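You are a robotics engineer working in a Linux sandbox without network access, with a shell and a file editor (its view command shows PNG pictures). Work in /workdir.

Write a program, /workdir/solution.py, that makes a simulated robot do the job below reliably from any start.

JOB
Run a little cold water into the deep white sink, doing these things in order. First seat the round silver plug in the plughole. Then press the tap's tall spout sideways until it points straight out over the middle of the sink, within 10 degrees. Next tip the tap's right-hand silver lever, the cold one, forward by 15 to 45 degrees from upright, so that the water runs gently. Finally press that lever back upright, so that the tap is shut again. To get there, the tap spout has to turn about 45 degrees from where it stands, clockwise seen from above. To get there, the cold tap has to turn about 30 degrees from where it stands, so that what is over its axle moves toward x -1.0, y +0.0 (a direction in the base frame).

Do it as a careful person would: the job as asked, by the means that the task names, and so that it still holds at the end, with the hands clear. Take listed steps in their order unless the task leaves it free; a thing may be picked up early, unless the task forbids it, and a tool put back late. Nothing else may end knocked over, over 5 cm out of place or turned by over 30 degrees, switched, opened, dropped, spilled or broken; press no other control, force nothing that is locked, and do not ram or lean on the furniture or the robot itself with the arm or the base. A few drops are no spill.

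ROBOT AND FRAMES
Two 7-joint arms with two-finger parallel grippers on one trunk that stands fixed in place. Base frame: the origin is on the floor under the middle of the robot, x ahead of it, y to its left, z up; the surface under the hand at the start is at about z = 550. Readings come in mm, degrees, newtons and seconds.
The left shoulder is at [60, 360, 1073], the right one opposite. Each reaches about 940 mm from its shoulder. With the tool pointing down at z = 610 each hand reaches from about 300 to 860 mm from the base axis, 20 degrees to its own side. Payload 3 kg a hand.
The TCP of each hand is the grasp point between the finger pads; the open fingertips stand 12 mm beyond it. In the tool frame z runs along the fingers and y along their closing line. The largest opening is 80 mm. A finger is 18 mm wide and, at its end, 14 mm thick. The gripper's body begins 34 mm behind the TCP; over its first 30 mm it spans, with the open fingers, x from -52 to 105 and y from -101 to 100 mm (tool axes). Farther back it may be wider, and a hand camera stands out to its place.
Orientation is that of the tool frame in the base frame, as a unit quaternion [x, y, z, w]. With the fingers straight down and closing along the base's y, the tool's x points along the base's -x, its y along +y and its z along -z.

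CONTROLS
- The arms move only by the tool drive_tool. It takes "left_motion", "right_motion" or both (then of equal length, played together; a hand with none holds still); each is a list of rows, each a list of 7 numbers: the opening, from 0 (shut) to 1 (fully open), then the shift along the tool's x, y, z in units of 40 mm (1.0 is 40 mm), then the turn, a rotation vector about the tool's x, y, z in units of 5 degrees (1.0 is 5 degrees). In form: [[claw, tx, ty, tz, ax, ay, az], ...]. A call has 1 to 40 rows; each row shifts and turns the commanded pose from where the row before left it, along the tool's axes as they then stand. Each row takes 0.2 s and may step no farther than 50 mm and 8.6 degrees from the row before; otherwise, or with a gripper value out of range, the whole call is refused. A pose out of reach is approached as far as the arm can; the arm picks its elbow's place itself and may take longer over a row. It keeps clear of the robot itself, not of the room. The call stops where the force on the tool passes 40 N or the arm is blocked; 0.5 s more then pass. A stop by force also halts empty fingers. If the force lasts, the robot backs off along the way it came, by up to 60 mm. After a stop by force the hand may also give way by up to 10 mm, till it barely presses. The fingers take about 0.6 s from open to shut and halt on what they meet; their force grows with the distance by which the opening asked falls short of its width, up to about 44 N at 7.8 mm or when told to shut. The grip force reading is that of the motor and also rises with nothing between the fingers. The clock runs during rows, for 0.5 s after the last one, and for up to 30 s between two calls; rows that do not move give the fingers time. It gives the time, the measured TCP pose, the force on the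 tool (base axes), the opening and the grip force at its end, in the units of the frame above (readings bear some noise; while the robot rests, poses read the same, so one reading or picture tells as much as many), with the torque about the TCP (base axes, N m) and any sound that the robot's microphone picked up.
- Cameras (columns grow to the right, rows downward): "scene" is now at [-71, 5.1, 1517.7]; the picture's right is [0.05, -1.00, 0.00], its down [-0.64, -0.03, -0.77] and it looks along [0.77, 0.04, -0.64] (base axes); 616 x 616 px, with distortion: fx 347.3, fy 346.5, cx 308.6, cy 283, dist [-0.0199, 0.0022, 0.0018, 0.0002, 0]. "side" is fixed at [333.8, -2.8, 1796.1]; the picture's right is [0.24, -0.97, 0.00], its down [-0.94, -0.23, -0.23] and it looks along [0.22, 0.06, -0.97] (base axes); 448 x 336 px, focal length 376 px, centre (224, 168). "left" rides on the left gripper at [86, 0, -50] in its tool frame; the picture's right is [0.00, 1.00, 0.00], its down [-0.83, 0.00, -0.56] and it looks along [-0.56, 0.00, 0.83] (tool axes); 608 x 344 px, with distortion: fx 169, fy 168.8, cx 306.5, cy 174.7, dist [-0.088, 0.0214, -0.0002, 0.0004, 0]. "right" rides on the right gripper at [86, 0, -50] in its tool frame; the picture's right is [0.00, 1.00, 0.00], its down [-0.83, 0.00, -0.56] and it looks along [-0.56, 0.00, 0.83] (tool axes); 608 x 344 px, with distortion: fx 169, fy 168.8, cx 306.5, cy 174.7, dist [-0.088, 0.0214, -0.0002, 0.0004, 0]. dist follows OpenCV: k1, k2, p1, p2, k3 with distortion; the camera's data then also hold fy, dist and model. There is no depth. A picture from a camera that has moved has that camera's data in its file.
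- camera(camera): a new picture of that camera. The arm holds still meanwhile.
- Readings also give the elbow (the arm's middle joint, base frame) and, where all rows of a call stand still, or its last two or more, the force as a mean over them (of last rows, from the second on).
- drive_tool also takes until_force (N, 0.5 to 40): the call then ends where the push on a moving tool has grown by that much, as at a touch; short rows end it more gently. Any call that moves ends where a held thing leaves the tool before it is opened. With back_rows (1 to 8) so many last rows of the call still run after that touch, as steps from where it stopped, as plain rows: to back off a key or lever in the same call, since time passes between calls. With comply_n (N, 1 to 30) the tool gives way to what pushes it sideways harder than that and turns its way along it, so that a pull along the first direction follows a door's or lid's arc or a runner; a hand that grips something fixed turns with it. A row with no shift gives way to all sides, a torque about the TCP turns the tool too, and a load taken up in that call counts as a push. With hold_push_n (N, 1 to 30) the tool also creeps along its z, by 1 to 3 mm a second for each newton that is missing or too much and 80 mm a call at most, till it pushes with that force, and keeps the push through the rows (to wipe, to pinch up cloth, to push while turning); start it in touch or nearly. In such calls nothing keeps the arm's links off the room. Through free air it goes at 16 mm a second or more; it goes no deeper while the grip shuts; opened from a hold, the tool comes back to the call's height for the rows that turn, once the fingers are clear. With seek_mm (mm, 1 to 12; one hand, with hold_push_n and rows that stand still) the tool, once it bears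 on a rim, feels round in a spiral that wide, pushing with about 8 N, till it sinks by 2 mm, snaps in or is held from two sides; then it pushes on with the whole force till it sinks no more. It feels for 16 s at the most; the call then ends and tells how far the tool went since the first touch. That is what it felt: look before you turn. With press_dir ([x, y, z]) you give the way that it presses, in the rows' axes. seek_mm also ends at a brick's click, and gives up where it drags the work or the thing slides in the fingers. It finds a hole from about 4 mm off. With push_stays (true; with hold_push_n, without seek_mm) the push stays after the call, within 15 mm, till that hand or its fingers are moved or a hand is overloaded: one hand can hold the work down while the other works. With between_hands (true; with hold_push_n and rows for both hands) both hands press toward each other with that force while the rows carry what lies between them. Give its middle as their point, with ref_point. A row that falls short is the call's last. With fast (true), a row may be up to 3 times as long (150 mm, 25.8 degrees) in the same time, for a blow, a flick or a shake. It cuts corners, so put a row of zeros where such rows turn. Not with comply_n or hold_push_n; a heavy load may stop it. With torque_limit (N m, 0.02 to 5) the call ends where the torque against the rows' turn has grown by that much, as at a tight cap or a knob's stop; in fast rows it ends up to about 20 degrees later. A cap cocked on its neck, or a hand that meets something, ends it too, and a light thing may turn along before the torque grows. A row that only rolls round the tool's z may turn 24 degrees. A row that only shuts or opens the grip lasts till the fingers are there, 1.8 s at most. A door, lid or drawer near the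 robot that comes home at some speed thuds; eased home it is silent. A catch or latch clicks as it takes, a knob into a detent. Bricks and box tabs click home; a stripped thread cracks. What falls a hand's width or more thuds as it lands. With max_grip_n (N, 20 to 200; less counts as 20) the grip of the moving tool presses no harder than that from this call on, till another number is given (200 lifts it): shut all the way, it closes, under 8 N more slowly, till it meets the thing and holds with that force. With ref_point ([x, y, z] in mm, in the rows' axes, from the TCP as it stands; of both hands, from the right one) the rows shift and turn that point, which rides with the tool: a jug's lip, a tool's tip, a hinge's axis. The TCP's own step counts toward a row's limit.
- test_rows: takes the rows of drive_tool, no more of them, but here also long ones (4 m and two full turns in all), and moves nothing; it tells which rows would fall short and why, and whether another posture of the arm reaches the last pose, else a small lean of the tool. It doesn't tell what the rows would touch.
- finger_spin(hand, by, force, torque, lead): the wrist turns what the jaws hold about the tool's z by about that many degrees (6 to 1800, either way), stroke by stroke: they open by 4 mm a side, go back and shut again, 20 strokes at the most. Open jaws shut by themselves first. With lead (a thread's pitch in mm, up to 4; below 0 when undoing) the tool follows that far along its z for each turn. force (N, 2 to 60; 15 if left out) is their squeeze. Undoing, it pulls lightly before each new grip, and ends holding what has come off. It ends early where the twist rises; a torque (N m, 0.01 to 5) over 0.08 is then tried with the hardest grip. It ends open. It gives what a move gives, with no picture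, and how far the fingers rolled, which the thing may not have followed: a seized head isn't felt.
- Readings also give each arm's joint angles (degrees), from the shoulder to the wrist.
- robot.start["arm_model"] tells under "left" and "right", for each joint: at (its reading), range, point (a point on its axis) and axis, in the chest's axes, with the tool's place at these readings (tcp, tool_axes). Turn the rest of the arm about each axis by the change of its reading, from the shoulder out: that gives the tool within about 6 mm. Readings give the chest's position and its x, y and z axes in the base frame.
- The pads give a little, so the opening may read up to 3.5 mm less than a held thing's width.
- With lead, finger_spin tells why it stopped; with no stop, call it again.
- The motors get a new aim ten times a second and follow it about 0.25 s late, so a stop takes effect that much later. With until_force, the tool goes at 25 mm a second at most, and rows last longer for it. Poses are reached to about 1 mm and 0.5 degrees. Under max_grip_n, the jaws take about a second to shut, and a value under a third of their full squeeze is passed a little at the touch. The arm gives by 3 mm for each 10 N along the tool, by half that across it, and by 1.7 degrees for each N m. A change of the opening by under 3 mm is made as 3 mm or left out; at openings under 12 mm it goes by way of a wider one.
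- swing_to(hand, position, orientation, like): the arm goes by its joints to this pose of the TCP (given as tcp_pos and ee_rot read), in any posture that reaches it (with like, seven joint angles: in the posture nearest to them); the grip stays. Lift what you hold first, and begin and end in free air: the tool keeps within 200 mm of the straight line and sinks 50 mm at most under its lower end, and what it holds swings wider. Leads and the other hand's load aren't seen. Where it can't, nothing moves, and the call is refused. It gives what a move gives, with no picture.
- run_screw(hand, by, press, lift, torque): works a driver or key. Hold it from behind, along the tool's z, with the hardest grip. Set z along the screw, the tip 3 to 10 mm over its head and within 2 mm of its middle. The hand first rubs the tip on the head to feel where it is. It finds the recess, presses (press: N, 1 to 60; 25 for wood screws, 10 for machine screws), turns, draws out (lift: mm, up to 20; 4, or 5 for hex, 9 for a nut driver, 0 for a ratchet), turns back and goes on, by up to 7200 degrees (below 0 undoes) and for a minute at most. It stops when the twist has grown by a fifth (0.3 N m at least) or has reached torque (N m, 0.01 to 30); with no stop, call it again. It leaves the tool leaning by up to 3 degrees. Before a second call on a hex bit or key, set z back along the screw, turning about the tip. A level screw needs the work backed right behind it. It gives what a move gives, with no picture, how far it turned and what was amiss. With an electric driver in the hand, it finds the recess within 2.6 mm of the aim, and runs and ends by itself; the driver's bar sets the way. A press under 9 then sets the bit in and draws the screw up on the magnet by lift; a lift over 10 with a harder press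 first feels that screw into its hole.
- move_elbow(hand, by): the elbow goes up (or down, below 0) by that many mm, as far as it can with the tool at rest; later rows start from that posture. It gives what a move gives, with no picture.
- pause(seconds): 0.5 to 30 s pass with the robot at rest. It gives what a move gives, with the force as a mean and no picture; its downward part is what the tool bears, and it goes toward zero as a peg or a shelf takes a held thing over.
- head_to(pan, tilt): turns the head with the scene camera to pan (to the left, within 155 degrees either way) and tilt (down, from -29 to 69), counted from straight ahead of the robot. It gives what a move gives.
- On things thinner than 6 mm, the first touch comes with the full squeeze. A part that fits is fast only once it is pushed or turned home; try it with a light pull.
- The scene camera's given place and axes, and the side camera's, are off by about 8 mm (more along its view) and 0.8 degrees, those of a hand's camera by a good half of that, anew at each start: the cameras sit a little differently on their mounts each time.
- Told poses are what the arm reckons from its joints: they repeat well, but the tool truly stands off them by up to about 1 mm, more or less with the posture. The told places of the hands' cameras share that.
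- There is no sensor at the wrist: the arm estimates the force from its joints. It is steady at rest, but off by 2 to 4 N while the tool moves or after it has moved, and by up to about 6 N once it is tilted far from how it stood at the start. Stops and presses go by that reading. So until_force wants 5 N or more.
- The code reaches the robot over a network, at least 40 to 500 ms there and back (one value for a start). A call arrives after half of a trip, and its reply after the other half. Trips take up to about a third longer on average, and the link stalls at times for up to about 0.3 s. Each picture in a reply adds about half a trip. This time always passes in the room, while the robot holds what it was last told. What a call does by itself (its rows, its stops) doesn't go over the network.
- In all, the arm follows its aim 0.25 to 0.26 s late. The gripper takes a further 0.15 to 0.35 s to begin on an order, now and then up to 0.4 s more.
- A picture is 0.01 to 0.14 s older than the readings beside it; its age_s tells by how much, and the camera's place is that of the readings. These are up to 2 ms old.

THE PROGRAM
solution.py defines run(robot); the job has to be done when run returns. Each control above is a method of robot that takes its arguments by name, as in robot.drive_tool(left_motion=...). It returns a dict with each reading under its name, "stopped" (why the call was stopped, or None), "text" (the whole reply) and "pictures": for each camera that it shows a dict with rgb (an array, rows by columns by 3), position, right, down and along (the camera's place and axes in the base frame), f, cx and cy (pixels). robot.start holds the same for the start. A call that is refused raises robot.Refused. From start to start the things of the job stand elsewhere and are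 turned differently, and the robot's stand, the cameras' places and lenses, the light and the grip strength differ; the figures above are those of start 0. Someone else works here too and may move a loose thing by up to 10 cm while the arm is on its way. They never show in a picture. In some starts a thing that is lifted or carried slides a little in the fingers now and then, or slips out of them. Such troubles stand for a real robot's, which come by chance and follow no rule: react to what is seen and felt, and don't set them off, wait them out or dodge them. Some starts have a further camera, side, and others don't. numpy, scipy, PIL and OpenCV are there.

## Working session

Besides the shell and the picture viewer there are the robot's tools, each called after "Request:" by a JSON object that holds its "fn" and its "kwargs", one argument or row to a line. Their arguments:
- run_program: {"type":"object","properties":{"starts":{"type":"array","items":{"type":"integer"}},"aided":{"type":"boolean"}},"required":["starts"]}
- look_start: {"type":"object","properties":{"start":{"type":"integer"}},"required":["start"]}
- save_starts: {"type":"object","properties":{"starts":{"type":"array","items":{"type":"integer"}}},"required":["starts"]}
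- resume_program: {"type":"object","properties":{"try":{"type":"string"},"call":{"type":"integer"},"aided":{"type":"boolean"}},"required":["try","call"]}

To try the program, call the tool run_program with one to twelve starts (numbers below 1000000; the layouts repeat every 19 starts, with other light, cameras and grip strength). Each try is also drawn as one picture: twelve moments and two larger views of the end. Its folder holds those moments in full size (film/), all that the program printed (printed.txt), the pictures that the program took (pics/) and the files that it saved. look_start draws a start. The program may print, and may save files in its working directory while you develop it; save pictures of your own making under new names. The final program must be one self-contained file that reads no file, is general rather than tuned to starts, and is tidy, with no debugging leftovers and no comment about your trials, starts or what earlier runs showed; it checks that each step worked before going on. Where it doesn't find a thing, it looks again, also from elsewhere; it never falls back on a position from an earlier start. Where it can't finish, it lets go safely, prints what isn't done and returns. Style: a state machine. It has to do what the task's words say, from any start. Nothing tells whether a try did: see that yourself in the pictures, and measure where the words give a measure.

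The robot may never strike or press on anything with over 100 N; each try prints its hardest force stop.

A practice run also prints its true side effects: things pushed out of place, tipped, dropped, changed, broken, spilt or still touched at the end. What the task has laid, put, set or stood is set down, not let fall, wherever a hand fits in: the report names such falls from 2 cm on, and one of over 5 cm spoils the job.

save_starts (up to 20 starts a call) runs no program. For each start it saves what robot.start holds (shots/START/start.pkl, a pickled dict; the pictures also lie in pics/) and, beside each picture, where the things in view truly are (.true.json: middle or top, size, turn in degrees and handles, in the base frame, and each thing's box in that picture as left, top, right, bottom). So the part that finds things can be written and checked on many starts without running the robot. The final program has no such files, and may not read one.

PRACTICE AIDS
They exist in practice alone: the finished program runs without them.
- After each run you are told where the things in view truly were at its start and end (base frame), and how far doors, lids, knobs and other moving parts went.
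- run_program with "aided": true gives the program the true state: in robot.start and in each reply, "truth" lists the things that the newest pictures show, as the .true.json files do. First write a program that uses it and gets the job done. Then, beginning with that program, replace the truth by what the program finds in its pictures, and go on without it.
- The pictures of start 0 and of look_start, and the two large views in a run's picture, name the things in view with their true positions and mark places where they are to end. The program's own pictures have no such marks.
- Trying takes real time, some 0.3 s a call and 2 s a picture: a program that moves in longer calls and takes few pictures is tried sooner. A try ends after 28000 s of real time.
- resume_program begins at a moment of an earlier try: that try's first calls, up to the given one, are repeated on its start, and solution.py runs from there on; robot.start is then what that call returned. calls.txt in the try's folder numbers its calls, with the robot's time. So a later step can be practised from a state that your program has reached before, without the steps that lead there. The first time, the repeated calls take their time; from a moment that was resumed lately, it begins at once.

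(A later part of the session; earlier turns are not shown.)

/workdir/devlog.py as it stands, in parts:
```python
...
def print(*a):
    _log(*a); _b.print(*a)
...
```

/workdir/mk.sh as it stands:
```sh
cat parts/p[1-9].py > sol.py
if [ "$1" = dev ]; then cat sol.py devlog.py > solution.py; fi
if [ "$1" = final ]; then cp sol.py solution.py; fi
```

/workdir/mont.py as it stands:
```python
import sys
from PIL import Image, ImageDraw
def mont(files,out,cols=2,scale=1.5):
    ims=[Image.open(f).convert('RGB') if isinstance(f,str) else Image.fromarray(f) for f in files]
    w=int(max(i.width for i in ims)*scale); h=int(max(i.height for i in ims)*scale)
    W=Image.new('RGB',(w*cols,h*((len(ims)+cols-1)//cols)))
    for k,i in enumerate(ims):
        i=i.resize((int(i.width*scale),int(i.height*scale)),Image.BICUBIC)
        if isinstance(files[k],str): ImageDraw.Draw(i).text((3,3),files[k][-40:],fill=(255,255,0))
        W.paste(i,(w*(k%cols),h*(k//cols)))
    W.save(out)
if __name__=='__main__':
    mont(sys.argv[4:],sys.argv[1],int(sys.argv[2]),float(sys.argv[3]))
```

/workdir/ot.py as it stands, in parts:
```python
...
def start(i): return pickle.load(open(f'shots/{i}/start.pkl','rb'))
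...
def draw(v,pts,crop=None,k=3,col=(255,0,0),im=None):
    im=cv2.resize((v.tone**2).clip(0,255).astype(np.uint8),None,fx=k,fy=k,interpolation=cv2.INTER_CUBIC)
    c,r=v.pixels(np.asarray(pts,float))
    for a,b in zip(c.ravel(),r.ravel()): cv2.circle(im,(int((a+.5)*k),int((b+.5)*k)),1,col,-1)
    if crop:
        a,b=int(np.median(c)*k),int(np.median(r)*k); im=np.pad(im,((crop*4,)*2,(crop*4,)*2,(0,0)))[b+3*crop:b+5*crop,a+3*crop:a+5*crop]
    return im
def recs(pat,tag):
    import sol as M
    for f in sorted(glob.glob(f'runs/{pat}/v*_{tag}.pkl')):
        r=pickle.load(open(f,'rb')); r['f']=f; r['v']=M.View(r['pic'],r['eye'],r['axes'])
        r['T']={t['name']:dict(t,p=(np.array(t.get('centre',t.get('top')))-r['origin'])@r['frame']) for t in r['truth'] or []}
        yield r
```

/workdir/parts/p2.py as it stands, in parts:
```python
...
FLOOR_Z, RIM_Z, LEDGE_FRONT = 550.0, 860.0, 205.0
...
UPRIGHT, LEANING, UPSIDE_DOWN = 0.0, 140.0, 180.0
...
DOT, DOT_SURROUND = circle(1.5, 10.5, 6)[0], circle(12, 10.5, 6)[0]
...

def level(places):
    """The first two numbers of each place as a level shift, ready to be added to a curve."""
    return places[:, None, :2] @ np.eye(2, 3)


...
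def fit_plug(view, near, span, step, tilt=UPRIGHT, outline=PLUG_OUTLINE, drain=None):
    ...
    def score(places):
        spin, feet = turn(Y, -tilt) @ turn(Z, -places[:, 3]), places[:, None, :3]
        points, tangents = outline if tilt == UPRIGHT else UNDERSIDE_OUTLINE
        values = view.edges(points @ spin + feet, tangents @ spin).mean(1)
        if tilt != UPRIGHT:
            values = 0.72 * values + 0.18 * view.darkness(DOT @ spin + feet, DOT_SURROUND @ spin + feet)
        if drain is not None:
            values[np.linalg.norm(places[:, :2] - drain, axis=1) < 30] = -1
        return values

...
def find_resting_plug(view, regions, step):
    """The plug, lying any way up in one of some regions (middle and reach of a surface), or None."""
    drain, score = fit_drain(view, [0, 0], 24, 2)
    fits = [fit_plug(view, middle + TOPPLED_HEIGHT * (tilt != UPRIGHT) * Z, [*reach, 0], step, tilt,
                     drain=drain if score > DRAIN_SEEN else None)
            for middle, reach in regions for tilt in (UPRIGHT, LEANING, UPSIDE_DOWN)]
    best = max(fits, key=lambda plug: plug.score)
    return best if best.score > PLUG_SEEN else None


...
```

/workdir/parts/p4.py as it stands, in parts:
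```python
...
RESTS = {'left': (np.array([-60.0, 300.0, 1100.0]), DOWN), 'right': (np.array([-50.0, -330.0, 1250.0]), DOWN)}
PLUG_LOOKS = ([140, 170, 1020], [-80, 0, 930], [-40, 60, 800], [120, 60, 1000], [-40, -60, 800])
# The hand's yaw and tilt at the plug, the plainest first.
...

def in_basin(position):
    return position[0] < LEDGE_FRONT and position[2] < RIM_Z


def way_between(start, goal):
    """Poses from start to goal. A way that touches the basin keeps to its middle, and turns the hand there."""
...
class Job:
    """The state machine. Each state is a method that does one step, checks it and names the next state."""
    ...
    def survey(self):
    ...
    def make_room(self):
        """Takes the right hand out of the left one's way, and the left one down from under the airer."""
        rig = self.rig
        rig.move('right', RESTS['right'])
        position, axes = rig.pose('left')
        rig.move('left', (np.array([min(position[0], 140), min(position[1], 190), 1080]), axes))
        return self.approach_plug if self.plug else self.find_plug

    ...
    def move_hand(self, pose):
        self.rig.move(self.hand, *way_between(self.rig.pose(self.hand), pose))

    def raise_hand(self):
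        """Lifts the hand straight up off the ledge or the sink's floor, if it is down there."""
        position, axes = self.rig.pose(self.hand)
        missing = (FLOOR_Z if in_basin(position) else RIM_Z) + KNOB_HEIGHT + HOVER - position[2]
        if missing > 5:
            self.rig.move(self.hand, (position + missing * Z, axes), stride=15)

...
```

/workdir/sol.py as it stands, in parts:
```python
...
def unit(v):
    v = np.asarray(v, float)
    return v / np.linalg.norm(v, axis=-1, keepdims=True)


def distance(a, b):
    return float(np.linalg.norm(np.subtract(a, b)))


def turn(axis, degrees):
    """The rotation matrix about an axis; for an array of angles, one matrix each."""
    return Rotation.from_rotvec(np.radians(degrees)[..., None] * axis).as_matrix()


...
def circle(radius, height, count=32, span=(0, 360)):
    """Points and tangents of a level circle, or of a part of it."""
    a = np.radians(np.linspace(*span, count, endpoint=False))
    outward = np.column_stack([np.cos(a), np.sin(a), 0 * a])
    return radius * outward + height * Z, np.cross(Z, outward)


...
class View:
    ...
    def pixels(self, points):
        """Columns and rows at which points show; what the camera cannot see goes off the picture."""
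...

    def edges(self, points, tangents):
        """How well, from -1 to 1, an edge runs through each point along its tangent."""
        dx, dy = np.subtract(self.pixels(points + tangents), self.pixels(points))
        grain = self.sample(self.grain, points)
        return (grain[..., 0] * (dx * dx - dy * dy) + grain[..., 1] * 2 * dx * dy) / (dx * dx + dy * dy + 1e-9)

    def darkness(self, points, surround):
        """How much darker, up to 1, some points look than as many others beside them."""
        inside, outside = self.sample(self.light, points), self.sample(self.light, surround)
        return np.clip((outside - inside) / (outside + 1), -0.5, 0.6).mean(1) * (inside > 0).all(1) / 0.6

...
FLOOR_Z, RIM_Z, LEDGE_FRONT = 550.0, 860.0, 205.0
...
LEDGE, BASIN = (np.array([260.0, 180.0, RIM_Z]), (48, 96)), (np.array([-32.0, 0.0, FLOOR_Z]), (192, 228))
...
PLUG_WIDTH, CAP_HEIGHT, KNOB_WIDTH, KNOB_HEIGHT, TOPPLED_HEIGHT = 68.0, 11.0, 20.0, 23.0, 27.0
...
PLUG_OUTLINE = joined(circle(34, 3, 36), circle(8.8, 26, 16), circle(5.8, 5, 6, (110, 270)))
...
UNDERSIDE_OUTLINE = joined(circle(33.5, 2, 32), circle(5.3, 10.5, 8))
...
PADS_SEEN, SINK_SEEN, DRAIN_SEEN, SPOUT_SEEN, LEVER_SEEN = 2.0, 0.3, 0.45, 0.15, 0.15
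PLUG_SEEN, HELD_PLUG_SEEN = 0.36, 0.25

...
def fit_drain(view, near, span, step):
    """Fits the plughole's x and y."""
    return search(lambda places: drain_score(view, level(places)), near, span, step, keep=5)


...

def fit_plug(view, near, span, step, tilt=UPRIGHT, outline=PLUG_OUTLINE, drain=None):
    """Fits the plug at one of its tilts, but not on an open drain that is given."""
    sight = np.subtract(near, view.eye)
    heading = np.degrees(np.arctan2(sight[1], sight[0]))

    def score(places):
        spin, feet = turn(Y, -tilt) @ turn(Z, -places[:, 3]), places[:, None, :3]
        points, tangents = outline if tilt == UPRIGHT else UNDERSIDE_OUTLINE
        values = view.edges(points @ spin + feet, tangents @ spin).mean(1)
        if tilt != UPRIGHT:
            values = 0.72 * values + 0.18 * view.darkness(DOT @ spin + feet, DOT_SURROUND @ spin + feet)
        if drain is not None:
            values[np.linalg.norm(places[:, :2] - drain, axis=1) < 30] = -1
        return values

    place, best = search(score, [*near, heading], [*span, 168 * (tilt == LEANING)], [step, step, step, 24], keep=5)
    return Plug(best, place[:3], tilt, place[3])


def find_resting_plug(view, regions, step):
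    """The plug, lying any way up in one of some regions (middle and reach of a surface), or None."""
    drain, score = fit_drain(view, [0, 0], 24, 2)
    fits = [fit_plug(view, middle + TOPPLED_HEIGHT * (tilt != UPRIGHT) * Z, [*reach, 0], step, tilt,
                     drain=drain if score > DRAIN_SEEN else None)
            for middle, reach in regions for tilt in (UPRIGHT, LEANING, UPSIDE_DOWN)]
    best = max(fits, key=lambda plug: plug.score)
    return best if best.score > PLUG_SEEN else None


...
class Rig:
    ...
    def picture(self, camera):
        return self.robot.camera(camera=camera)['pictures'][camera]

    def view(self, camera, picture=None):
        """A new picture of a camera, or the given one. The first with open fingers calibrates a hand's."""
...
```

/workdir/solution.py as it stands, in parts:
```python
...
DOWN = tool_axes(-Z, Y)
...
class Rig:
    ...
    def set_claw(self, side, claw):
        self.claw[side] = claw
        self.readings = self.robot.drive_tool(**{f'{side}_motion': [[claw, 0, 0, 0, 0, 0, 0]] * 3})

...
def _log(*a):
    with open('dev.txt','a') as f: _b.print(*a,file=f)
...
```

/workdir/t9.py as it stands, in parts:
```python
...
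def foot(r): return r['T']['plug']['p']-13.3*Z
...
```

```bash
cd /workdir && head -30 runs/014_start39/dev.txt | cut -c1-260
```

```text
    fit_drain ([565.3, -97.2], 0.85)
    fit_sink ([564.8, -96.7, 0.6], 0.68)
    fit_camera_offset ([-2.3, 0.2, -2.0], 5.53)
    fit_camera_offset ([0.0, -4.6, 1.4], 5.88)
    fit_sink ([560.8, -104.4, -0.3], 0.57)
    fit_spout ([277.8, -1.7, 42.0], 0.23)
    fit_plug (0.38, [257.0, 221.1, 860.0], 0.0, -1)
    fit_plug (0.42, [299.2, 147.4, 887.0], 140.0, -178)
    find_resting_plug (0.42, [299.2, 147.4, 887.0], 140.0, -178)
   r to [-50.0, -330.0, 1250.0] at [-50.4, -329.7, 1250.2] gap 66.9 t 1.9 F [-0.6, 0.7, -0.6] op 80.0 q [1, -19, -9, 112, -2, 86, -7]   
   l to [-83.2, 185.7, 1080.0] at [-83.5, 185.3, 1079.4] gap 52.5 t 3.7 F [-0.5, 0.5, 0.0] op 80.0 q [26, -8, 8, 126, 1, 62, 33]   
   l to [303.5, 191.0, 951.2] at [303.7, 191.5, 950.9] gap 22.5 t 8.1 F [-0.8, -0.1, -2.4] op 80.0 q [16, 56, 5, 56, -5, 48, 0]   
    TRUTH 6 [('plug', [272.0, 225.9, 873.0], 0), ('deep sink plug hole', [4.2, 4.5, 550.0], ''), ('tap spout', 45.0, ''), ('cold tap', -0.0, '')]
    fit_plug (0.37, [321.6, 130.3, 887.0], 140.0, 94)
    find_resting_plug (0.37, [321.6, 130.3, 887.0], 140.0, 94)
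   l to [270.5, 109.7, 951.4] at [270.4, 109.8, 952.3] gap 20.0 t 11.1 F [-0.4, 1.7, -1.8] op 80.0 q [10, 58, 22, 56, -3, 48, -40]   
    TRUTH 7 [('plug', [272.0, 225.9, 873.0], 0), ('deep sink plug hole', [4.2, 4.5, 550.0], ''), ('tap spout', 45.0, ''), ('cold tap', -0.0, '')]
    fit_plug (0.32, [330.2, 126.6, 887.0], 140.0, 77)
    find_resting_plug None
approach_plug: the plug is not where it was seen
   l to [140.0, 170.0, 1020.0] at [139.2, 168.8, 1019.8] gap 40.5 t 13.9 F [-1.0, 2.2, -1.5] op 80.0 q [21, 31, 5, 82, -3, 67, 26]   
    TRUTH 8 [('plug', [272.0, 225.9, 873.0], 0), ('deep sink plug hole', [4.2, 4.5, 550.0], ''), ('tap spout', 45.0, ''), ('cold tap', -0.0, '')]
    fit_plug (0.53, [273.5, 224.4, 860.0], 0.0, 3)
    fit_plug (0.43, [291.5, 118.5, 887.0], 140.0, 182)
    find_resting_plug (0.53, [273.5, 224.4, 860.0], 0.0, 3)
   l to [273.5, 224.4, 938.8] at [273.0, 224.7, 938.7] gap 24.6 t 17.4 F [-1.7, 0.3, -1.0] op 48.0 q [17, 56, 2, 54, -4, 63, 19]   
    TRUTH 9 [('plug', [272.0, 225.9, 873.0], 0), ('deep sink plug hole', [4.2, 4.5, 550.0], ''), ('tap spout', 45.0, ''), ('cold tap', -0.0, '')]
    fit_plug (0.53, [271.7, 227.0, 860.0], 0.0, -1)
    fit_plug (0.31, [259.2, 227.6, 887.0], 180.0, -1)
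    find_resting_plug (0.53, [271.7, 227.0, 860.0], 0.0, -1)
```

```bash
cd /workdir && ls runs/014_start39/ runs/014_start39/pics && cat > tv.py <<'E'
from ot import *
import sol as M
ims=[]
for r in list(recs('014_start39','approach_plug'))[:2]+list(recs('014_start39','find_plug')):
    ims.append(cv2.resize(np.asarray(r['pic']['rgb']),None,fx=1.5,fy=1.5,interpolation=cv2.INTER_CUBIC))
r=list(recs('014_start39','<listcomp>'))[2]
ims.append(cv2.resize(np.asarray(r['pic']['rgb']),None,fx=1.5,fy=1.5,interpolation=cv2.INTER_CUBIC))
im=np.vstack([np.hstack(ims[:2]),np.hstack(ims[2:4])])
cv2.imwrite('my/fp39.png',im[...,::-1])
E
python tv.py
```

```text
runs/014_start39/:
calls.txt
dev.txt
film
film.png
pics
printed.txt
solution.py
v01_survey.pkl
v02_survey.pkl
v03_survey.pkl
v04_survey.pkl
v05_survey.pkl
v06_approach_plug.pkl
v07_approach_plug.pkl
v08_find_plug.pkl
v09_approach_plug.pkl
v10_carry_plug.pkl
v11_check_plug.pkl
v12_look_at_spout.pkl
v13_look_at_spout.pkl
v14_look_at_lever.pkl
v15_look_at_lever.pkl
v16_look_at_lever.pkl

runs/014_start39/pics:
000_left.json
000_left.png
000_right.json
000_right.png
000_scene.json
000_scene.png
000_side.json
000_side.png
005_left.json
005_left.png
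007_left.json
007_left.png
010_left.json
010_left.png
012_left.json
012_left.png
019_left.json
019_left.png
027_left.json
027_left.png
031_right.json
031_right.png
037_right.json
037_right.png
041_right.json
041_right.png
049_right.json
049_right.png
059_right.json
059_right.pngTraceback (most recent call last):
  File "/workdir/tv.py", line 6, in <module>
    r=list(recs('014_start39','<listcomp>'))[2]
      ~~~~~~~~~~~~~~~~~~~~~~~~~~~~~~~~~~~~~~^^^
IndexError: list index out of range
```

View /workdir/my/fp39.png

```text
The path /workdir/my/fp39.png does not exist. Please provide a valid path.
```

```bash
cd /workdir && cat > tv.py <<'E'
from ot import *
import sol as M
ims=[]
for r in list(recs('014_start39','approach_plug'))[:2]+list(recs('014_start39','find_plug'))+list(recs('014_start39','survey'))[3:4]:
    ims.append(cv2.resize(np.asarray(r['pic']['rgb']),None,fx=1.5,fy=1.5,interpolation=cv2.INTER_CUBIC))
im=np.vstack([np.hstack(ims[:2]),np.hstack(ims[2:4])])
cv2.imwrite('my/fp39.png',im[...,::-1])
E
python tv.py
```

```text
(no output)
```

View /workdir/my/fp39.png

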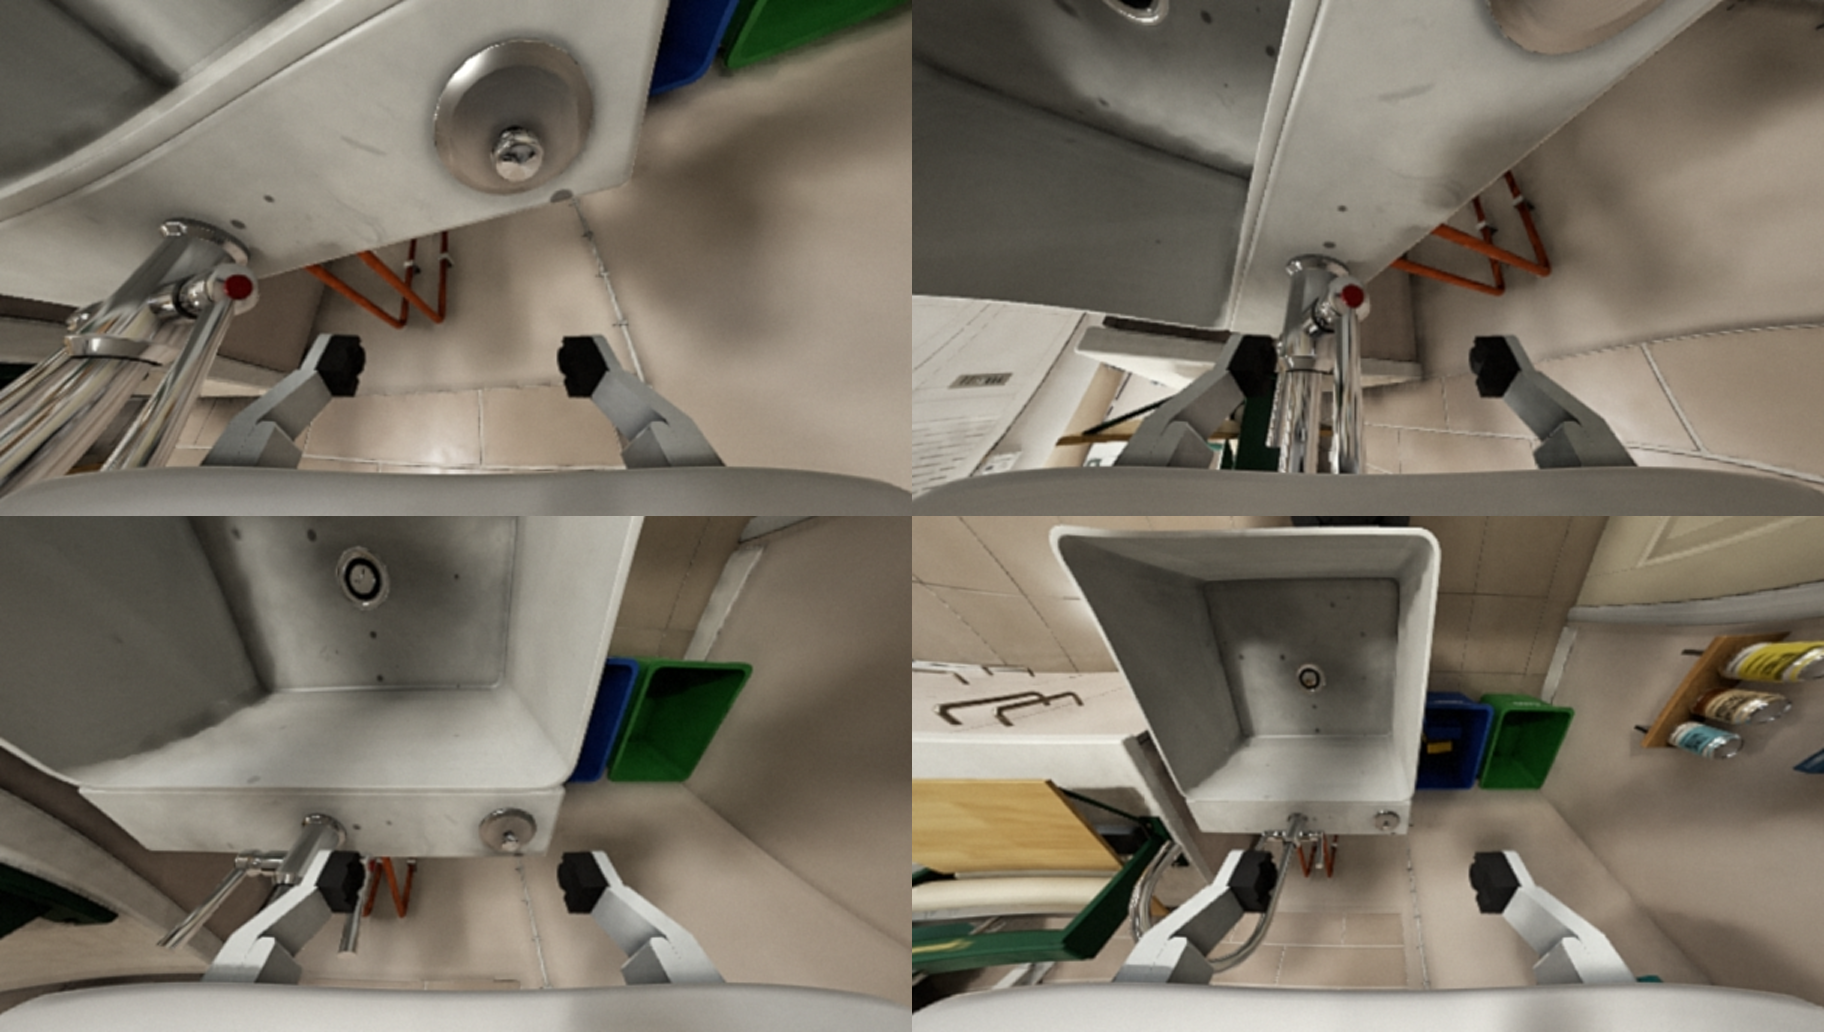

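```bash
cd /workdir && python - <<'E'
import re
p=open('parts/p2.py').read()
p=p.replace("""            values = 0.72 * values + 0.18 * view.darkness(DOT @ spin + feet, DOT_SURROUND @ spin + feet)
""","""            values = 0.72 * values + 0.18 * view.darkness(DOT @ spin + feet, DOT_SURROUND @ spin + feet)
            facing = (spin[:, 2] * unit(places[:, :3] - view.eye)).sum(1)
            values *= np.clip(facing / 0.5, 0, 1)
""")
p=p.replace("""            for middle, reach in regions for tilt in (UPRIGHT, LEANING, UPSIDE_DOWN)]
""","""            for middle, reach in regions
            for tilt in ((UPRIGHT, LEANING, UPSIDE_DOWN) if in_basin(middle) else (UPRIGHT,))]
""")
p=p.replace('''    """The plug, lying any way up in one of some regions (middle and reach of a surface), or None."""''','''    """The plug in one of some regions (middle and reach of a surface), or None. In the basin it may have toppled."""''')
p=p.replace('''def level(places):''','''def in_basin(position):
    return position[0] < LEDGE_FRONT and position[2] < RIM_Z


def level(places):''')
open('parts/p2.py','w').write(p)
p=open('parts/p4.py').read()
p=p.replace('''def in_basin(position):
    return position[0] < LEDGE_FRONT and position[2] < RIM_Z


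''','')
open('parts/p4.py','w').write(p)
E
sh mk.sh dev; cat tp2.py; ls runs/013_start26; ls runs | awk -F_ '{print $1}' | uniq -c
```

```text
from ot import *
from sol import *
R=[r for r in recs('013_*','run') if r['pose'][0][2]<800]
ims=[]
for r in R:
    t=r['T']['plug']; v=r['v']; p=t['p']; print(r['f'],{k:x for k,x in t.items() if k not in('p','box')},v.eye.round())
    u=unit(np.array(t['handles'][0])-t['centre'])@r['frame']; az=np.degrees(np.arctan2(u[1],u[0])); S=turn(Z,az)@turn(Y,t['tilt'])
    foot=p-13.5*S[:,2]
    pts=np.vstack([circle(34,3,40)[0],[[0,0,0]],[[0,0,13.5]],circle(8.8,26,10)[0]])@S.T+foot
    ims.append(draw(v,pts,crop=220,k=5))
cv2.imwrite('my/toppled2.png',np.vstack([np.hstack(ims[i:i+3]) for i in range(0,6,3)])[...,::-1])
      1 002
      1 003
      1 004
      1 005
      1 007
      8 008
      5 009
      3 010
      1 011
     12 012
     10 013
      3 014ls: cannot access 'runs/013_start26': No such file or directory
```

```bash
cd /workdir && cat > tv2.py <<'E'
from ot import *
from sol import *
import sol as M
for pat,tag in (('013_*','run'),('01[234]_*','find_plug'),('013_*','approach_plug'),('014_*','carry_plug')):
  for r in recs(pat,tag):
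    v=r['v']; t=r['T'].get('plug')
    if r['pose'] is None: continue
    drain, score = fit_drain(v, [0, 0], 24, 2); d=drain if score>DRAIN_SEEN else None
    out=[]
    for (middle,reach),tilts in((LEDGE,(UPRIGHT,)),(BASIN,(UPRIGHT,LEANING,UPSIDE_DOWN))):
        for tilt in tilts:
            f=fit_plug(v, middle + TOPPLED_HEIGHT * (tilt != UPRIGHT) * Z, [*reach, 0], 3, tilt,drain=d)
            ok=t is not None and distance(f.foot[:2],t['p'][:2])<25
            out.append(f"{f.score:.2f}{'*' if ok else ' '}")
    print(r['f'][5:],v.eye.round(),(t['p'].round(),t['tilt']) if t else None,*out,flush=True)
E
time python tv2.py
```

```text
013_start29/v07_run.pkl [-141.   -0.  973.] (array([ 19., 189., 567.]), 139) 0.14  0.29* 0.36* 0.32*
013_start29/v08_run.pkl [-60. 110. 703.] (array([ 19., 189., 567.]), 139) 0.00  0.19  0.42  0.36 
013_start30/v09_run.pkl [-143.    1.  970.] (array([  7., 109., 563.]), 180) 0.15  0.39* 0.52* 0.59*
013_start30/v10_run.pkl [-75. 110. 702.] (array([  7., 109., 563.]), 180) 0.00  0.45* 0.56* 0.66*
013_start31/v14_run.pkl [-144.    2.  977.] (array([149., 101., 567.]), 139) 0.20  0.18  0.29* 0.18 
013_start31/v15_run.pkl [ -3. 101. 706.] (array([149., 101., 567.]), 139) 0.00  0.18  0.38  0.34 
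013_start33/v13_run.pkl [-145.   -3.  976.] (array([-39., 103., 567.]), 140) 0.21  0.27* 0.35* 0.30*
013_start33/v14_run.pkl [-124.  101.  707.] (array([-39., 103., 567.]), 140) 0.00  0.23  0.45* 0.39 
013_start35/v07_run.pkl [-149.    5.  985.] (array([ 39., 229., 567.]), 139) 0.23  0.27* 0.52* 0.37*
013_start35/v08_run.pkl [-51. 115. 716.] (array([ 39., 229., 567.]), 139) 0.00  0.22  0.69* 0.46*
013_start36/v07_run.pkl [-147.    4.  985.] (array([-56., 218., 567.]), 140) 0.22  0.28* 0.46* 0.35*
013_start36/v08_run.pkl [-144.  112.  713.] (array([-56., 218., 567.]), 140) 0.00  0.23* 0.63* 0.39 
012_start20/v07_find_plug.pkl [  51.  170. 1065.] (array([275., 226., 873.]), 0) 0.45* 0.18  0.25  0.22 
012_start23/v07_find_plug.pkl [  53.  169. 1070.] (array([-131.,  128.,  563.]), 0) 0.16  0.18  0.24  0.20 
012_start23/v08_find_plug.pkl [-167.    1.  978.] (array([-131.,  128.,  563.]), 0) 0.29  0.47* 0.29  0.28*
012_start26/v07_find_plug.pkl [  63.  170. 1059.] (array([266., 223., 873.]), 0) 0.54* 0.18  0.30  0.26 
013_start27/v07_find_plug.pkl [  55.  177. 1061.] (array([124., 174., 563.]), 0) 0.15  0.54* 0.41* 0.38*
013_start28/v07_find_plug.pkl [  49.  167. 1078.] (array([139., 218., 563.]), 0) 0.15  0.51* 0.36* 0.33*
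013_start30/v07_find_plug.pkl [  58.  170. 1061.] (array([275., 222., 873.]), 0) 0.48* 0.20  0.25  0.23 
013_start31/v07_find_plug.pkl [  57.  171. 1066.] (array([249., 166., 873.]), 0) 0.61* 0.20  0.29  0.23 
013_start31/v12_find_plug.pkl [-163.    2.  976.] (array([119.,  65., 563.]), 0) 0.22  0.51* 0.32* 0.36*
013_start32/v07_find_plug.pkl [  50.  170. 1079.] (array([151., 187., 563.]), 0) 0.15  0.53* 0.37* 0.38*
013_start33/v07_find_plug.pkl [  56.  167. 1069.] (array([-89., 186., 563.]), 0) 0.20  0.19  0.25  0.22 
013_start33/v08_find_plug.pkl [-165.   -3.  976.] (array([-89., 186., 563.]), 0) 0.23  0.44* 0.33* 0.32*
014_start39/v08_find_plug.pkl [  56.  168. 1073.] (array([272., 226., 873.]), 0) 0.53* 0.17  0.26  0.23 
014_start37/v07_carry_plug.pkl [-86.   6. 723.] (array([  2.,   1., 665.]), 0) 0.00  0.21  0.36  0.26 
014_start38/v07_carry_plug.pkl [-86.  -4. 719.] (array([  3.,   0., 665.]), 0) 0.00  0.18  0.34  0.26 
014_start39/v10_carry_plug.pkl [-92.   1. 715.] (array([ -2.,   0., 665.]), 1) 0.00  0.27  0.40  0.36 
real	0m37.796s
user	0m37.741s
sys	0m0.428s
```

```bash
cd /workdir && cat > tv3.py <<'E'
from ot import *
from sol import *
ims=[]
L=[r for r in recs('013_*','run')]+[r for r in recs('014_*39','carry_plug')]
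for r in L:
    if not any(k in r['f'] for k in('29/v07','29/v08','31/v14','31/v15','33/v13','39/v10')): continue
    v=r['v']; middle,reach=BASIN
    f=fit_plug(v, middle + TOPPLED_HEIGHT * Z, [*reach, 0], 3, LEANING); print(r['f'],f)
    S=turn(Y,-f.tilt)@turn(Z,-f.heading)
    ims.append(cv2.resize(draw(v,UNDERSIDE_OUTLINE[0]@S+f.foot,k=3),None,fx=.5,fy=.5,interpolation=cv2.INTER_AREA))
cv2.imwrite('my/fp2.png',np.vstack([np.hstack(ims[i:i+2]) for i in range(0,6,2)])[...,::-1])
E
python tv3.py
```

```text
runs/013_start29/v07_run.pkl Plug(score=0.41538283228874207, foot=array([-14.9375,   7.875 , 577.    ]), tilt=140.0, heading=np.float64(10.712690010041888))
runs/013_start29/v08_run.pkl Plug(score=0.4151744842529297, foot=array([-11.75,  40.5 , 577.  ]), tilt=140.0, heading=np.float64(-137.05787498890305))
runs/013_start31/v14_run.pkl Plug(score=0.3640907406806946, foot=array([ -1.4375,  -5.0625, 577.    ]), tilt=140.0, heading=np.float64(-94.19380314068056))
runs/013_start31/v15_run.pkl Plug(score=0.3810993432998657, foot=array([  6.0625,  33.    , 577.    ]), tilt=140.0, heading=np.float64(-167.20993269599748))
runs/013_start33/v13_run.pkl Plug(score=0.3565319776535034, foot=array([ -5.   ,  -1.875, 577.   ]), tilt=140.0, heading=np.float64(-95.82921631259781))
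runs/014_start39/v10_carry_plug.pkl Plug(score=0.4650883972644806, foot=array([-17.9375,   9.375 , 577.    ]), tilt=140.0, heading=np.float64(-74.55064715741673))
```

View /workdir/my/fp2.png

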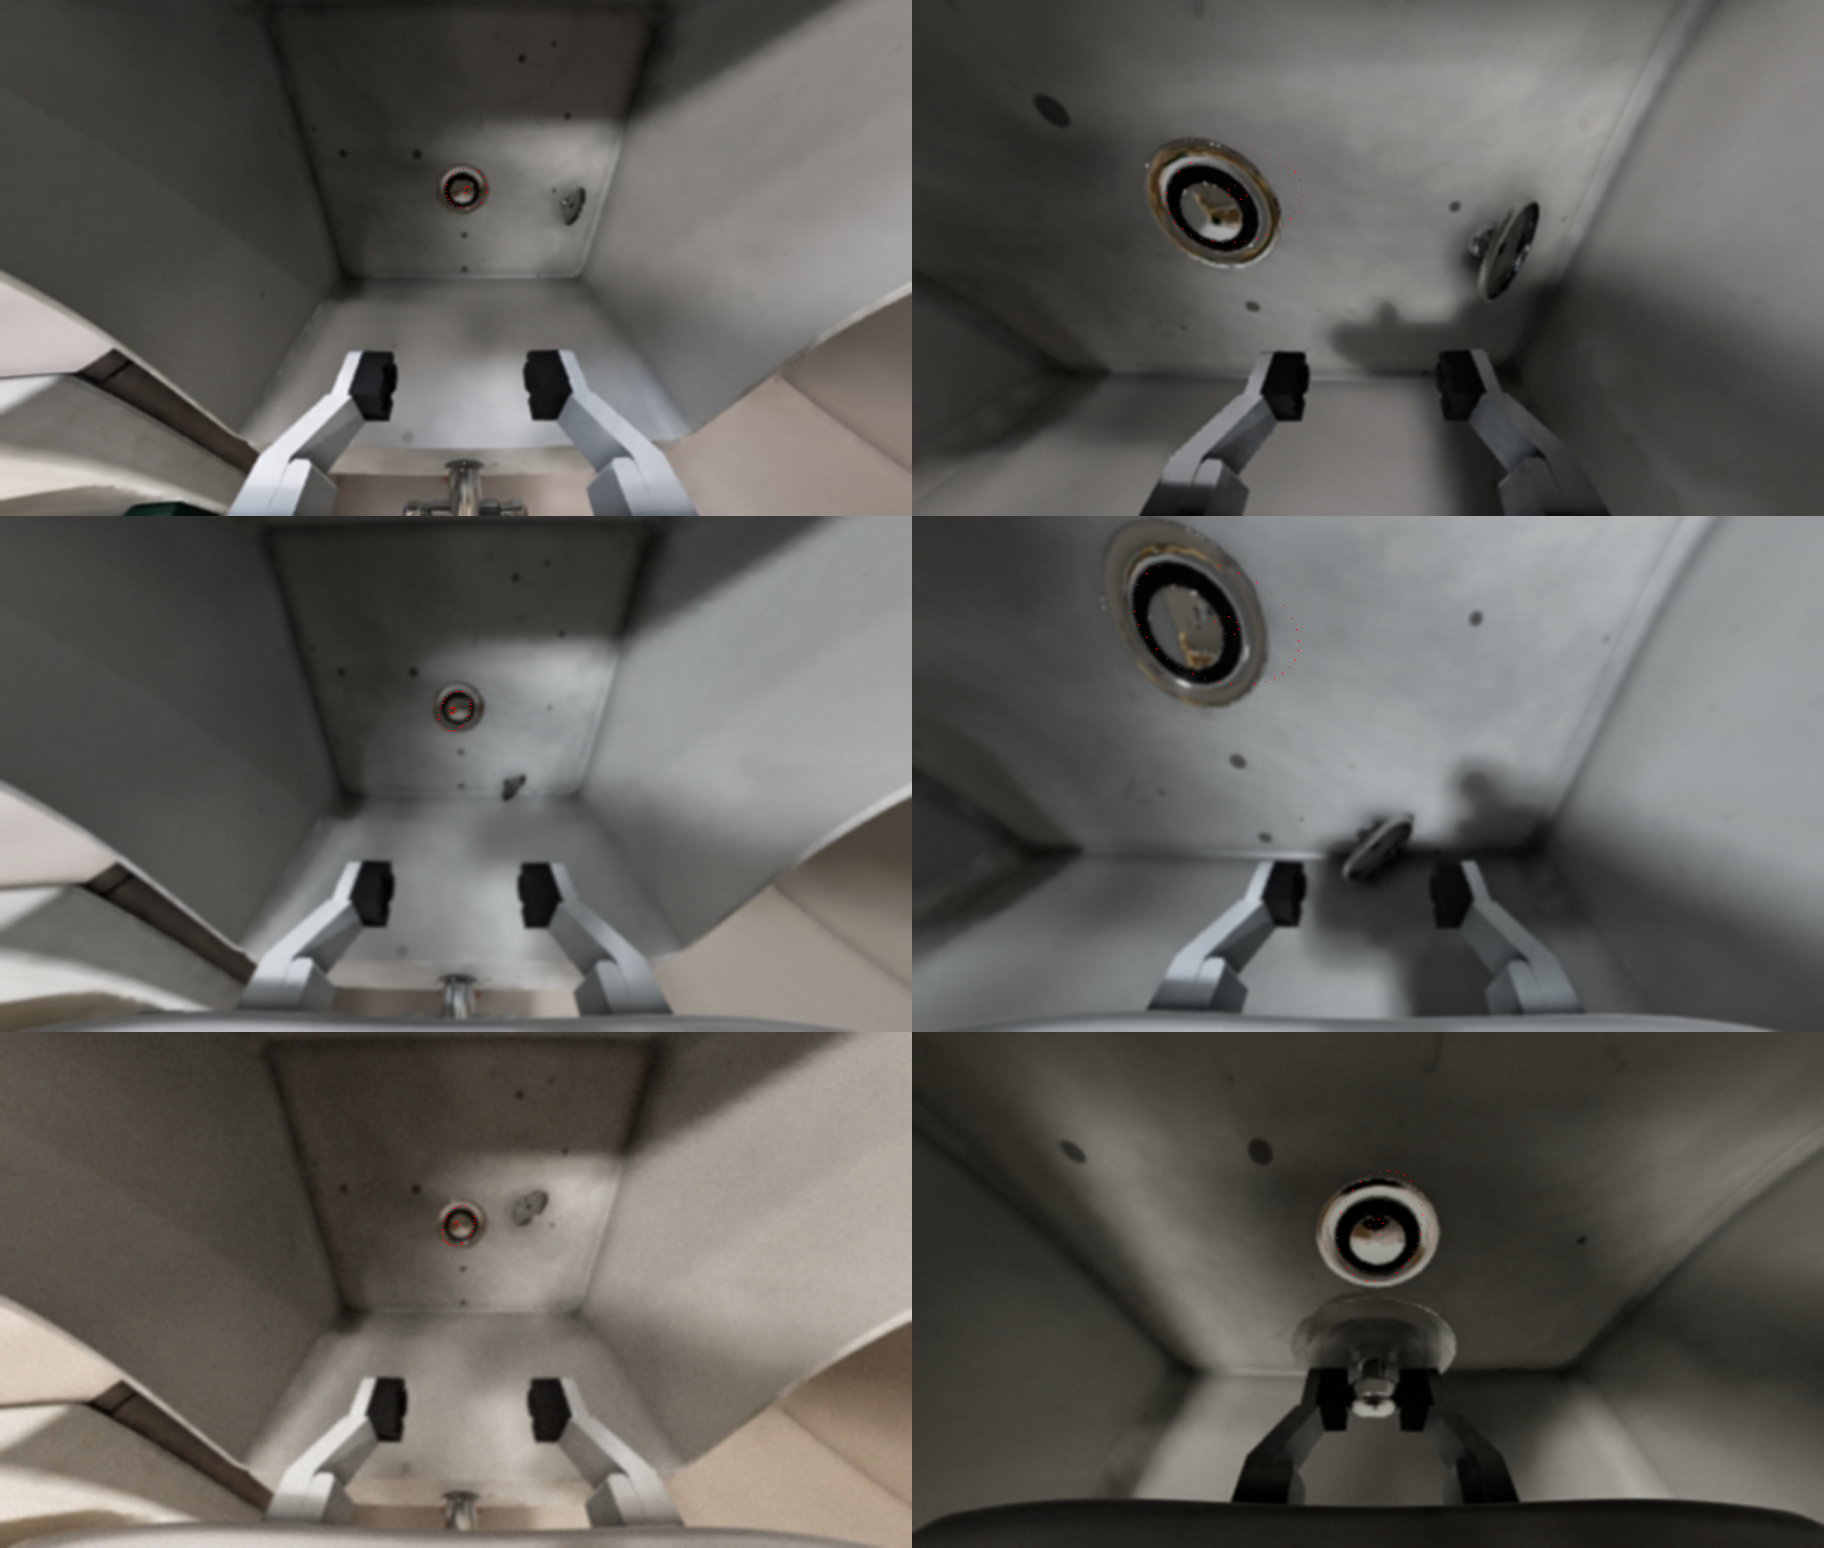

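```bash
cd /workdir && python - <<'E'
p=open('parts/p1.py').read()
p=p.replace('''    def edges(self, points, tangents):''','''    def wipe(self, outline):
        """Takes what lies within an outline out of the picture."""
        corners = np.column_stack(self.pixels(outline)).round().astype(np.int32)
        within = cv2.fillConvexPoly(np.zeros(self.light.shape, np.uint8), corners, 1) > 0
        self.grain[within] = self.light[within] = 0

    def edges(self, points, tangents):''')
open('parts/p1.py','w').write(p)
p=open('parts/p2.py').read()
p=p.replace(''', outline=PLUG_OUTLINE, drain=None):
    """Fits the plug at one of its tilts, but not on an open drain that is given."""''',''', outline=PLUG_OUTLINE):
    """Fits the plug at one of its tilts. An underside that would show edge-on counts for less."""''')
p=p.replace('''        if drain is not None:
            values[np.linalg.norm(places[:, :2] - drain, axis=1) < 30] = -1
''','')
p=p.replace('''    fits = [fit_plug(view, middle + TOPPLED_HEIGHT * (tilt != UPRIGHT) * Z, [*reach, 0], step, tilt,
                     drain=drain if score > DRAIN_SEEN else None)
''','''    if score > DRAIN_SEEN:
        view.wipe(circle(47, FLOOR_Z)[0] + np.append(drain, 0))
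    fits = [fit_plug(view, middle + TOPPLED_HEIGHT * (tilt != UPRIGHT) * Z, [*reach, 0], step, tilt)
''')
p=p.replace("facing / 0.5","facing / FACING")
p=p.replace("PLUG_SEEN, HELD_PLUG_SEEN =","FACING=.5\nPLUG_SEEN, HELD_PLUG_SEEN =")
open('parts/p2.py','w').write(p)
E
sh mk.sh; cat > tv2.py <<'E'
from ot import *
from sol import *
import sol as M
for pat,tag in (('013_*','run'),('01[234]_*','find_plug'),('014_*','carry_plug'),('014_*','check_plug')):
  for r in recs(pat,tag):
    v=r['v']; t=r['T'].get('plug')
    if r['pose'] is None: continue
    drain, score = fit_drain(v, [0, 0], 24, 2)
    if score>DRAIN_SEEN: v.wipe(circle(47, FLOOR_Z)[0] + np.append(drain, 0))
    out=[]
    for tilt,M.FACING in((UPRIGHT,1),(UPSIDE_DOWN,.3),(LEANING,.01),(LEANING,.25),(LEANING,.5)):
            middle,reach=BASIN
            f=fit_plug(v, middle + TOPPLED_HEIGHT * (tilt != UPRIGHT) * Z, [*reach, 0], 3, tilt)
            ok=t is not None and distance(f.foot[:2],t['p'][:2])<25
            out.append(f"{f.score:.2f}{'*' if ok else ' '}")
    print(r['f'][9:],v.eye.round(),(t['p'].round(),t['tilt']) if t else None,f'dr {score:.2f} |',*out,flush=True)
E
time python tv2.py
```

```text
start29/v07_run.pkl [-141.   -0.  973.] (array([ 19., 189., 567.]), 139) dr 0.89 | 0.29* 0.32* 0.47* 0.47* 0.36*
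start29/v08_run.pkl [-60. 110. 703.] (array([ 19., 189., 567.]), 139) dr 0.92 | 0.19  0.23  0.57* 0.56* 0.32 
start30/v09_run.pkl [-143.    1.  970.] (array([  7., 109., 563.]), 180) dr 0.85 | 0.39* 0.59* 0.52* 0.52* 0.52*
start30/v10_run.pkl [-75. 110. 702.] (array([  7., 109., 563.]), 180) dr 0.93 | 0.45* 0.66* 0.56* 0.56* 0.56*
start31/v14_run.pkl [-144.    2.  977.] (array([149., 101., 567.]), 139) dr 0.76 | 0.18  0.18  0.38* 0.38* 0.29*
start31/v15_run.pkl [ -3. 101. 706.] (array([149., 101., 567.]), 139) dr 0.71 | 0.18  0.20  0.39* 0.39* 0.33*
start33/v13_run.pkl [-145.   -3.  976.] (array([-39., 103., 567.]), 140) dr 0.73 | 0.27* 0.30* 0.37* 0.37* 0.35*
start33/v14_run.pkl [-124.  101.  707.] (array([-39., 103., 567.]), 140) dr 0.87 | 0.23  0.27* 0.60* 0.60* 0.45*
start35/v07_run.pkl [-149.    5.  985.] (array([ 39., 229., 567.]), 139) dr 0.86 | 0.27* 0.37* 0.52* 0.52* 0.52*
start35/v08_run.pkl [-51. 115. 716.] (array([ 39., 229., 567.]), 139) dr 0.92 | 0.22  0.46* 0.69* 0.69* 0.69*
start36/v07_run.pkl [-147.    4.  985.] (array([-56., 218., 567.]), 140) dr 0.74 | 0.28* 0.35* 0.46* 0.46* 0.46*
start36/v08_run.pkl [-144.  112.  713.] (array([-56., 218., 567.]), 140) dr 0.87 | 0.23* 0.36* 0.63* 0.63* 0.63*
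start20/v07_find_plug.pkl [  51.  170. 1065.] (array([275., 226., 873.]), 0) dr 0.78 | 0.18  0.16  0.26  0.26  0.16 
start23/v07_find_plug.pkl [  53.  169. 1070.] (array([-131.,  128.,  563.]), 0) dr 0.88 | 0.17  0.18  0.29  0.28  0.19 
start23/v08_find_plug.pkl [-167.    1.  978.] (array([-131.,  128.,  563.]), 0) dr 0.78 | 0.47* 0.28* 0.28* 0.28* 0.28*
start26/v07_find_plug.pkl [  63.  170. 1059.] (array([266., 223., 873.]), 0) dr 0.88 | 0.18  0.20  0.21  0.21  0.21 
start27/v07_find_plug.pkl [  55.  177. 1061.] (array([124., 174., 563.]), 0) dr 0.93 | 0.54* 0.38* 0.41* 0.41* 0.41*
start28/v07_find_plug.pkl [  49.  167. 1078.] (array([139., 218., 563.]), 0) dr 0.91 | 0.51* 0.33* 0.36* 0.36* 0.36*
start30/v07_find_plug.pkl [  58.  170. 1061.] (array([275., 222., 873.]), 0) dr 0.93 | 0.19  0.19  0.27  0.27  0.21 
start31/v07_find_plug.pkl [  57.  171. 1066.] (array([249., 166., 873.]), 0) dr 0.81 | 0.20  0.19  0.23  0.20  0.20 
start31/v12_find_plug.pkl [-163.    2.  976.] (array([119.,  65., 563.]), 0) dr 0.71 | 0.51* 0.36* 0.32* 0.32* 0.32*
start32/v07_find_plug.pkl [  50.  170. 1079.] (array([151., 187., 563.]), 0) dr 0.80 | 0.53* 0.38* 0.37* 0.37* 0.37*
start33/v07_find_plug.pkl [  56.  167. 1069.] (array([-89., 186., 563.]), 0) dr 0.81 | 0.19  0.20  0.21  0.19  0.19 
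start33/v08_find_plug.pkl [-165.   -3.  976.] (array([-89., 186., 563.]), 0) dr 0.71 | 0.44* 0.32* 0.33* 0.33* 0.33*
start39/v08_find_plug.pkl [  56.  168. 1073.] (array([272., 226., 873.]), 0) dr 0.94 | 0.16  0.17  0.27  0.26  0.17 
start37/v07_carry_plug.pkl [-86.   6. 723.] (array([  2.,   1., 665.]), 0) dr 0.88 | 0.21  0.23  0.34  0.34  0.34 
start38/v07_carry_plug.pkl [-86.  -4. 719.] (array([  3.,   0., 665.]), 0) dr 0.89 | 0.18  0.21  0.33  0.33  0.33 
start39/v10_carry_plug.pkl [-92.   1. 715.] (array([ -2.,   0., 665.]), 1) dr 0.92 | 0.27  0.20  0.29  0.29  0.29 
start37/v08_check_plug.pkl [-83.   8. 678.] (array([  4.,   2., 564.]), 0) dr 0.29 | 0.51* 0.41* 0.36* 0.36* 0.36*
start38/v08_check_plug.pkl [-90.  -4. 673.] (array([ -1.,  -2., 564.]), 0) dr 0.19 | 0.53* 0.40* 0.42* 0.42* 0.42*
start39/v11_check_plug.pkl [-87.   3. 667.] (array([  4.,   2., 564.]), 0) dr 0.11 | 0.54* 0.44* 0.43* 0.43* 0.43*
real	1m51.318s
user	1m50.060s
sys	0m1.619s
```

```bash
cd /workdir && python - <<'E'
p=open('parts/p2.py').read()
p=p.replace('''            facing = (spin[:, 2] * unit(places[:, :3] - view.eye)).sum(1)
            values *= np.clip(facing / FACING, 0, 1)
''','').replace("FACING=.5\n","").replace(' An underside that would show edge-on counts for less.','')
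open('parts/p2.py','w').write(p)
p=open('parts/p4.py').read()
p=p.replace("PLUG_LOOKS = ([140, 170, 1020], [-80, 0, 930], [-40, 60, 800], [120, 60, 1000], [-40, -60, 800])",
"PLUG_LOOKS = ([140, 170, 1020], [-80, 0, 930], [-70, 170, 960], [-40, 60, 800], [120, 60, 1000], [-40, -60, 800])")
open('parts/p4.py','w').write(p)
E
cat > h_drop3.py <<'E'


def run(robot):
    j=Job(robot); rig=j.rig; rng=np.random.default_rng(int(robot.start['pictures']['scene']['rgb'].astype(int).sum()))
    j.survey(); st=j.make_room()
    def truth():
        for c in('left','right','scene'):
            t=[t for t in robot.camera(camera=c)['truth'] if t['name']=='plug']
            if t:
                t=t[0]; u=unit(np.array(t['handles'][0])-t['centre'])@rig.axes
                return ((np.array(t['centre'])-rig.origin)@rig.axes).round().tolist(),t['tilt'],round(np.degrees(np.arctan2(u[1],u[0])))
    def go(st,until):
        visits=Counter(); trail=''
        while st!=until:
            if visits[st]>=6: return False,trail
            visits[st]+=1; trail+=st.__name__[0]+('h' if st==j.check_plug else ''); _log('STATE',st.__name__,j.hand)
            try: st=st()
            except (Trouble,robot.Refused) as e:
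                _log('TROUBLE',st.__name__,e); trail+='!'; st=j.after_trouble[st]
        return True,trail
    global print
    show,print=print,_log
    for k in range(TRIALS):
        ok,trail=go(st,j.carry_plug)
        if not ok: show('no pick',trail); break
        try:
            j.raise_hand(); x=rng.uniform(178,205); y=rng.uniform(150,200); ax=j.goal[1]
            j.move_hand((np.array([x,y,938.]),ax))
            rig.set_claw(j.hand,.6); rig.readings=robot.pause(seconds=3)
            j.move_hand((np.array([-60,0,930.]),DOWN)); t=truth()
        except Trouble as e:
            show(e); break
        _log('DROPPED',t); t0=rig.readings['time_s']
        ok,trail=go(j.find_plug,j.clear_basin)
        show(t,'ok' if ok else 'FAILED',trail,round(rig.readings['time_s']-t0),'' if ok else truth())
        if not ok: break
        st=j.approach_plug
TRIALS=4
E
sh mk.sh dev; cat h_drop3.py >> solution.py; python -c "import solution"
```

```text
(no output)
```

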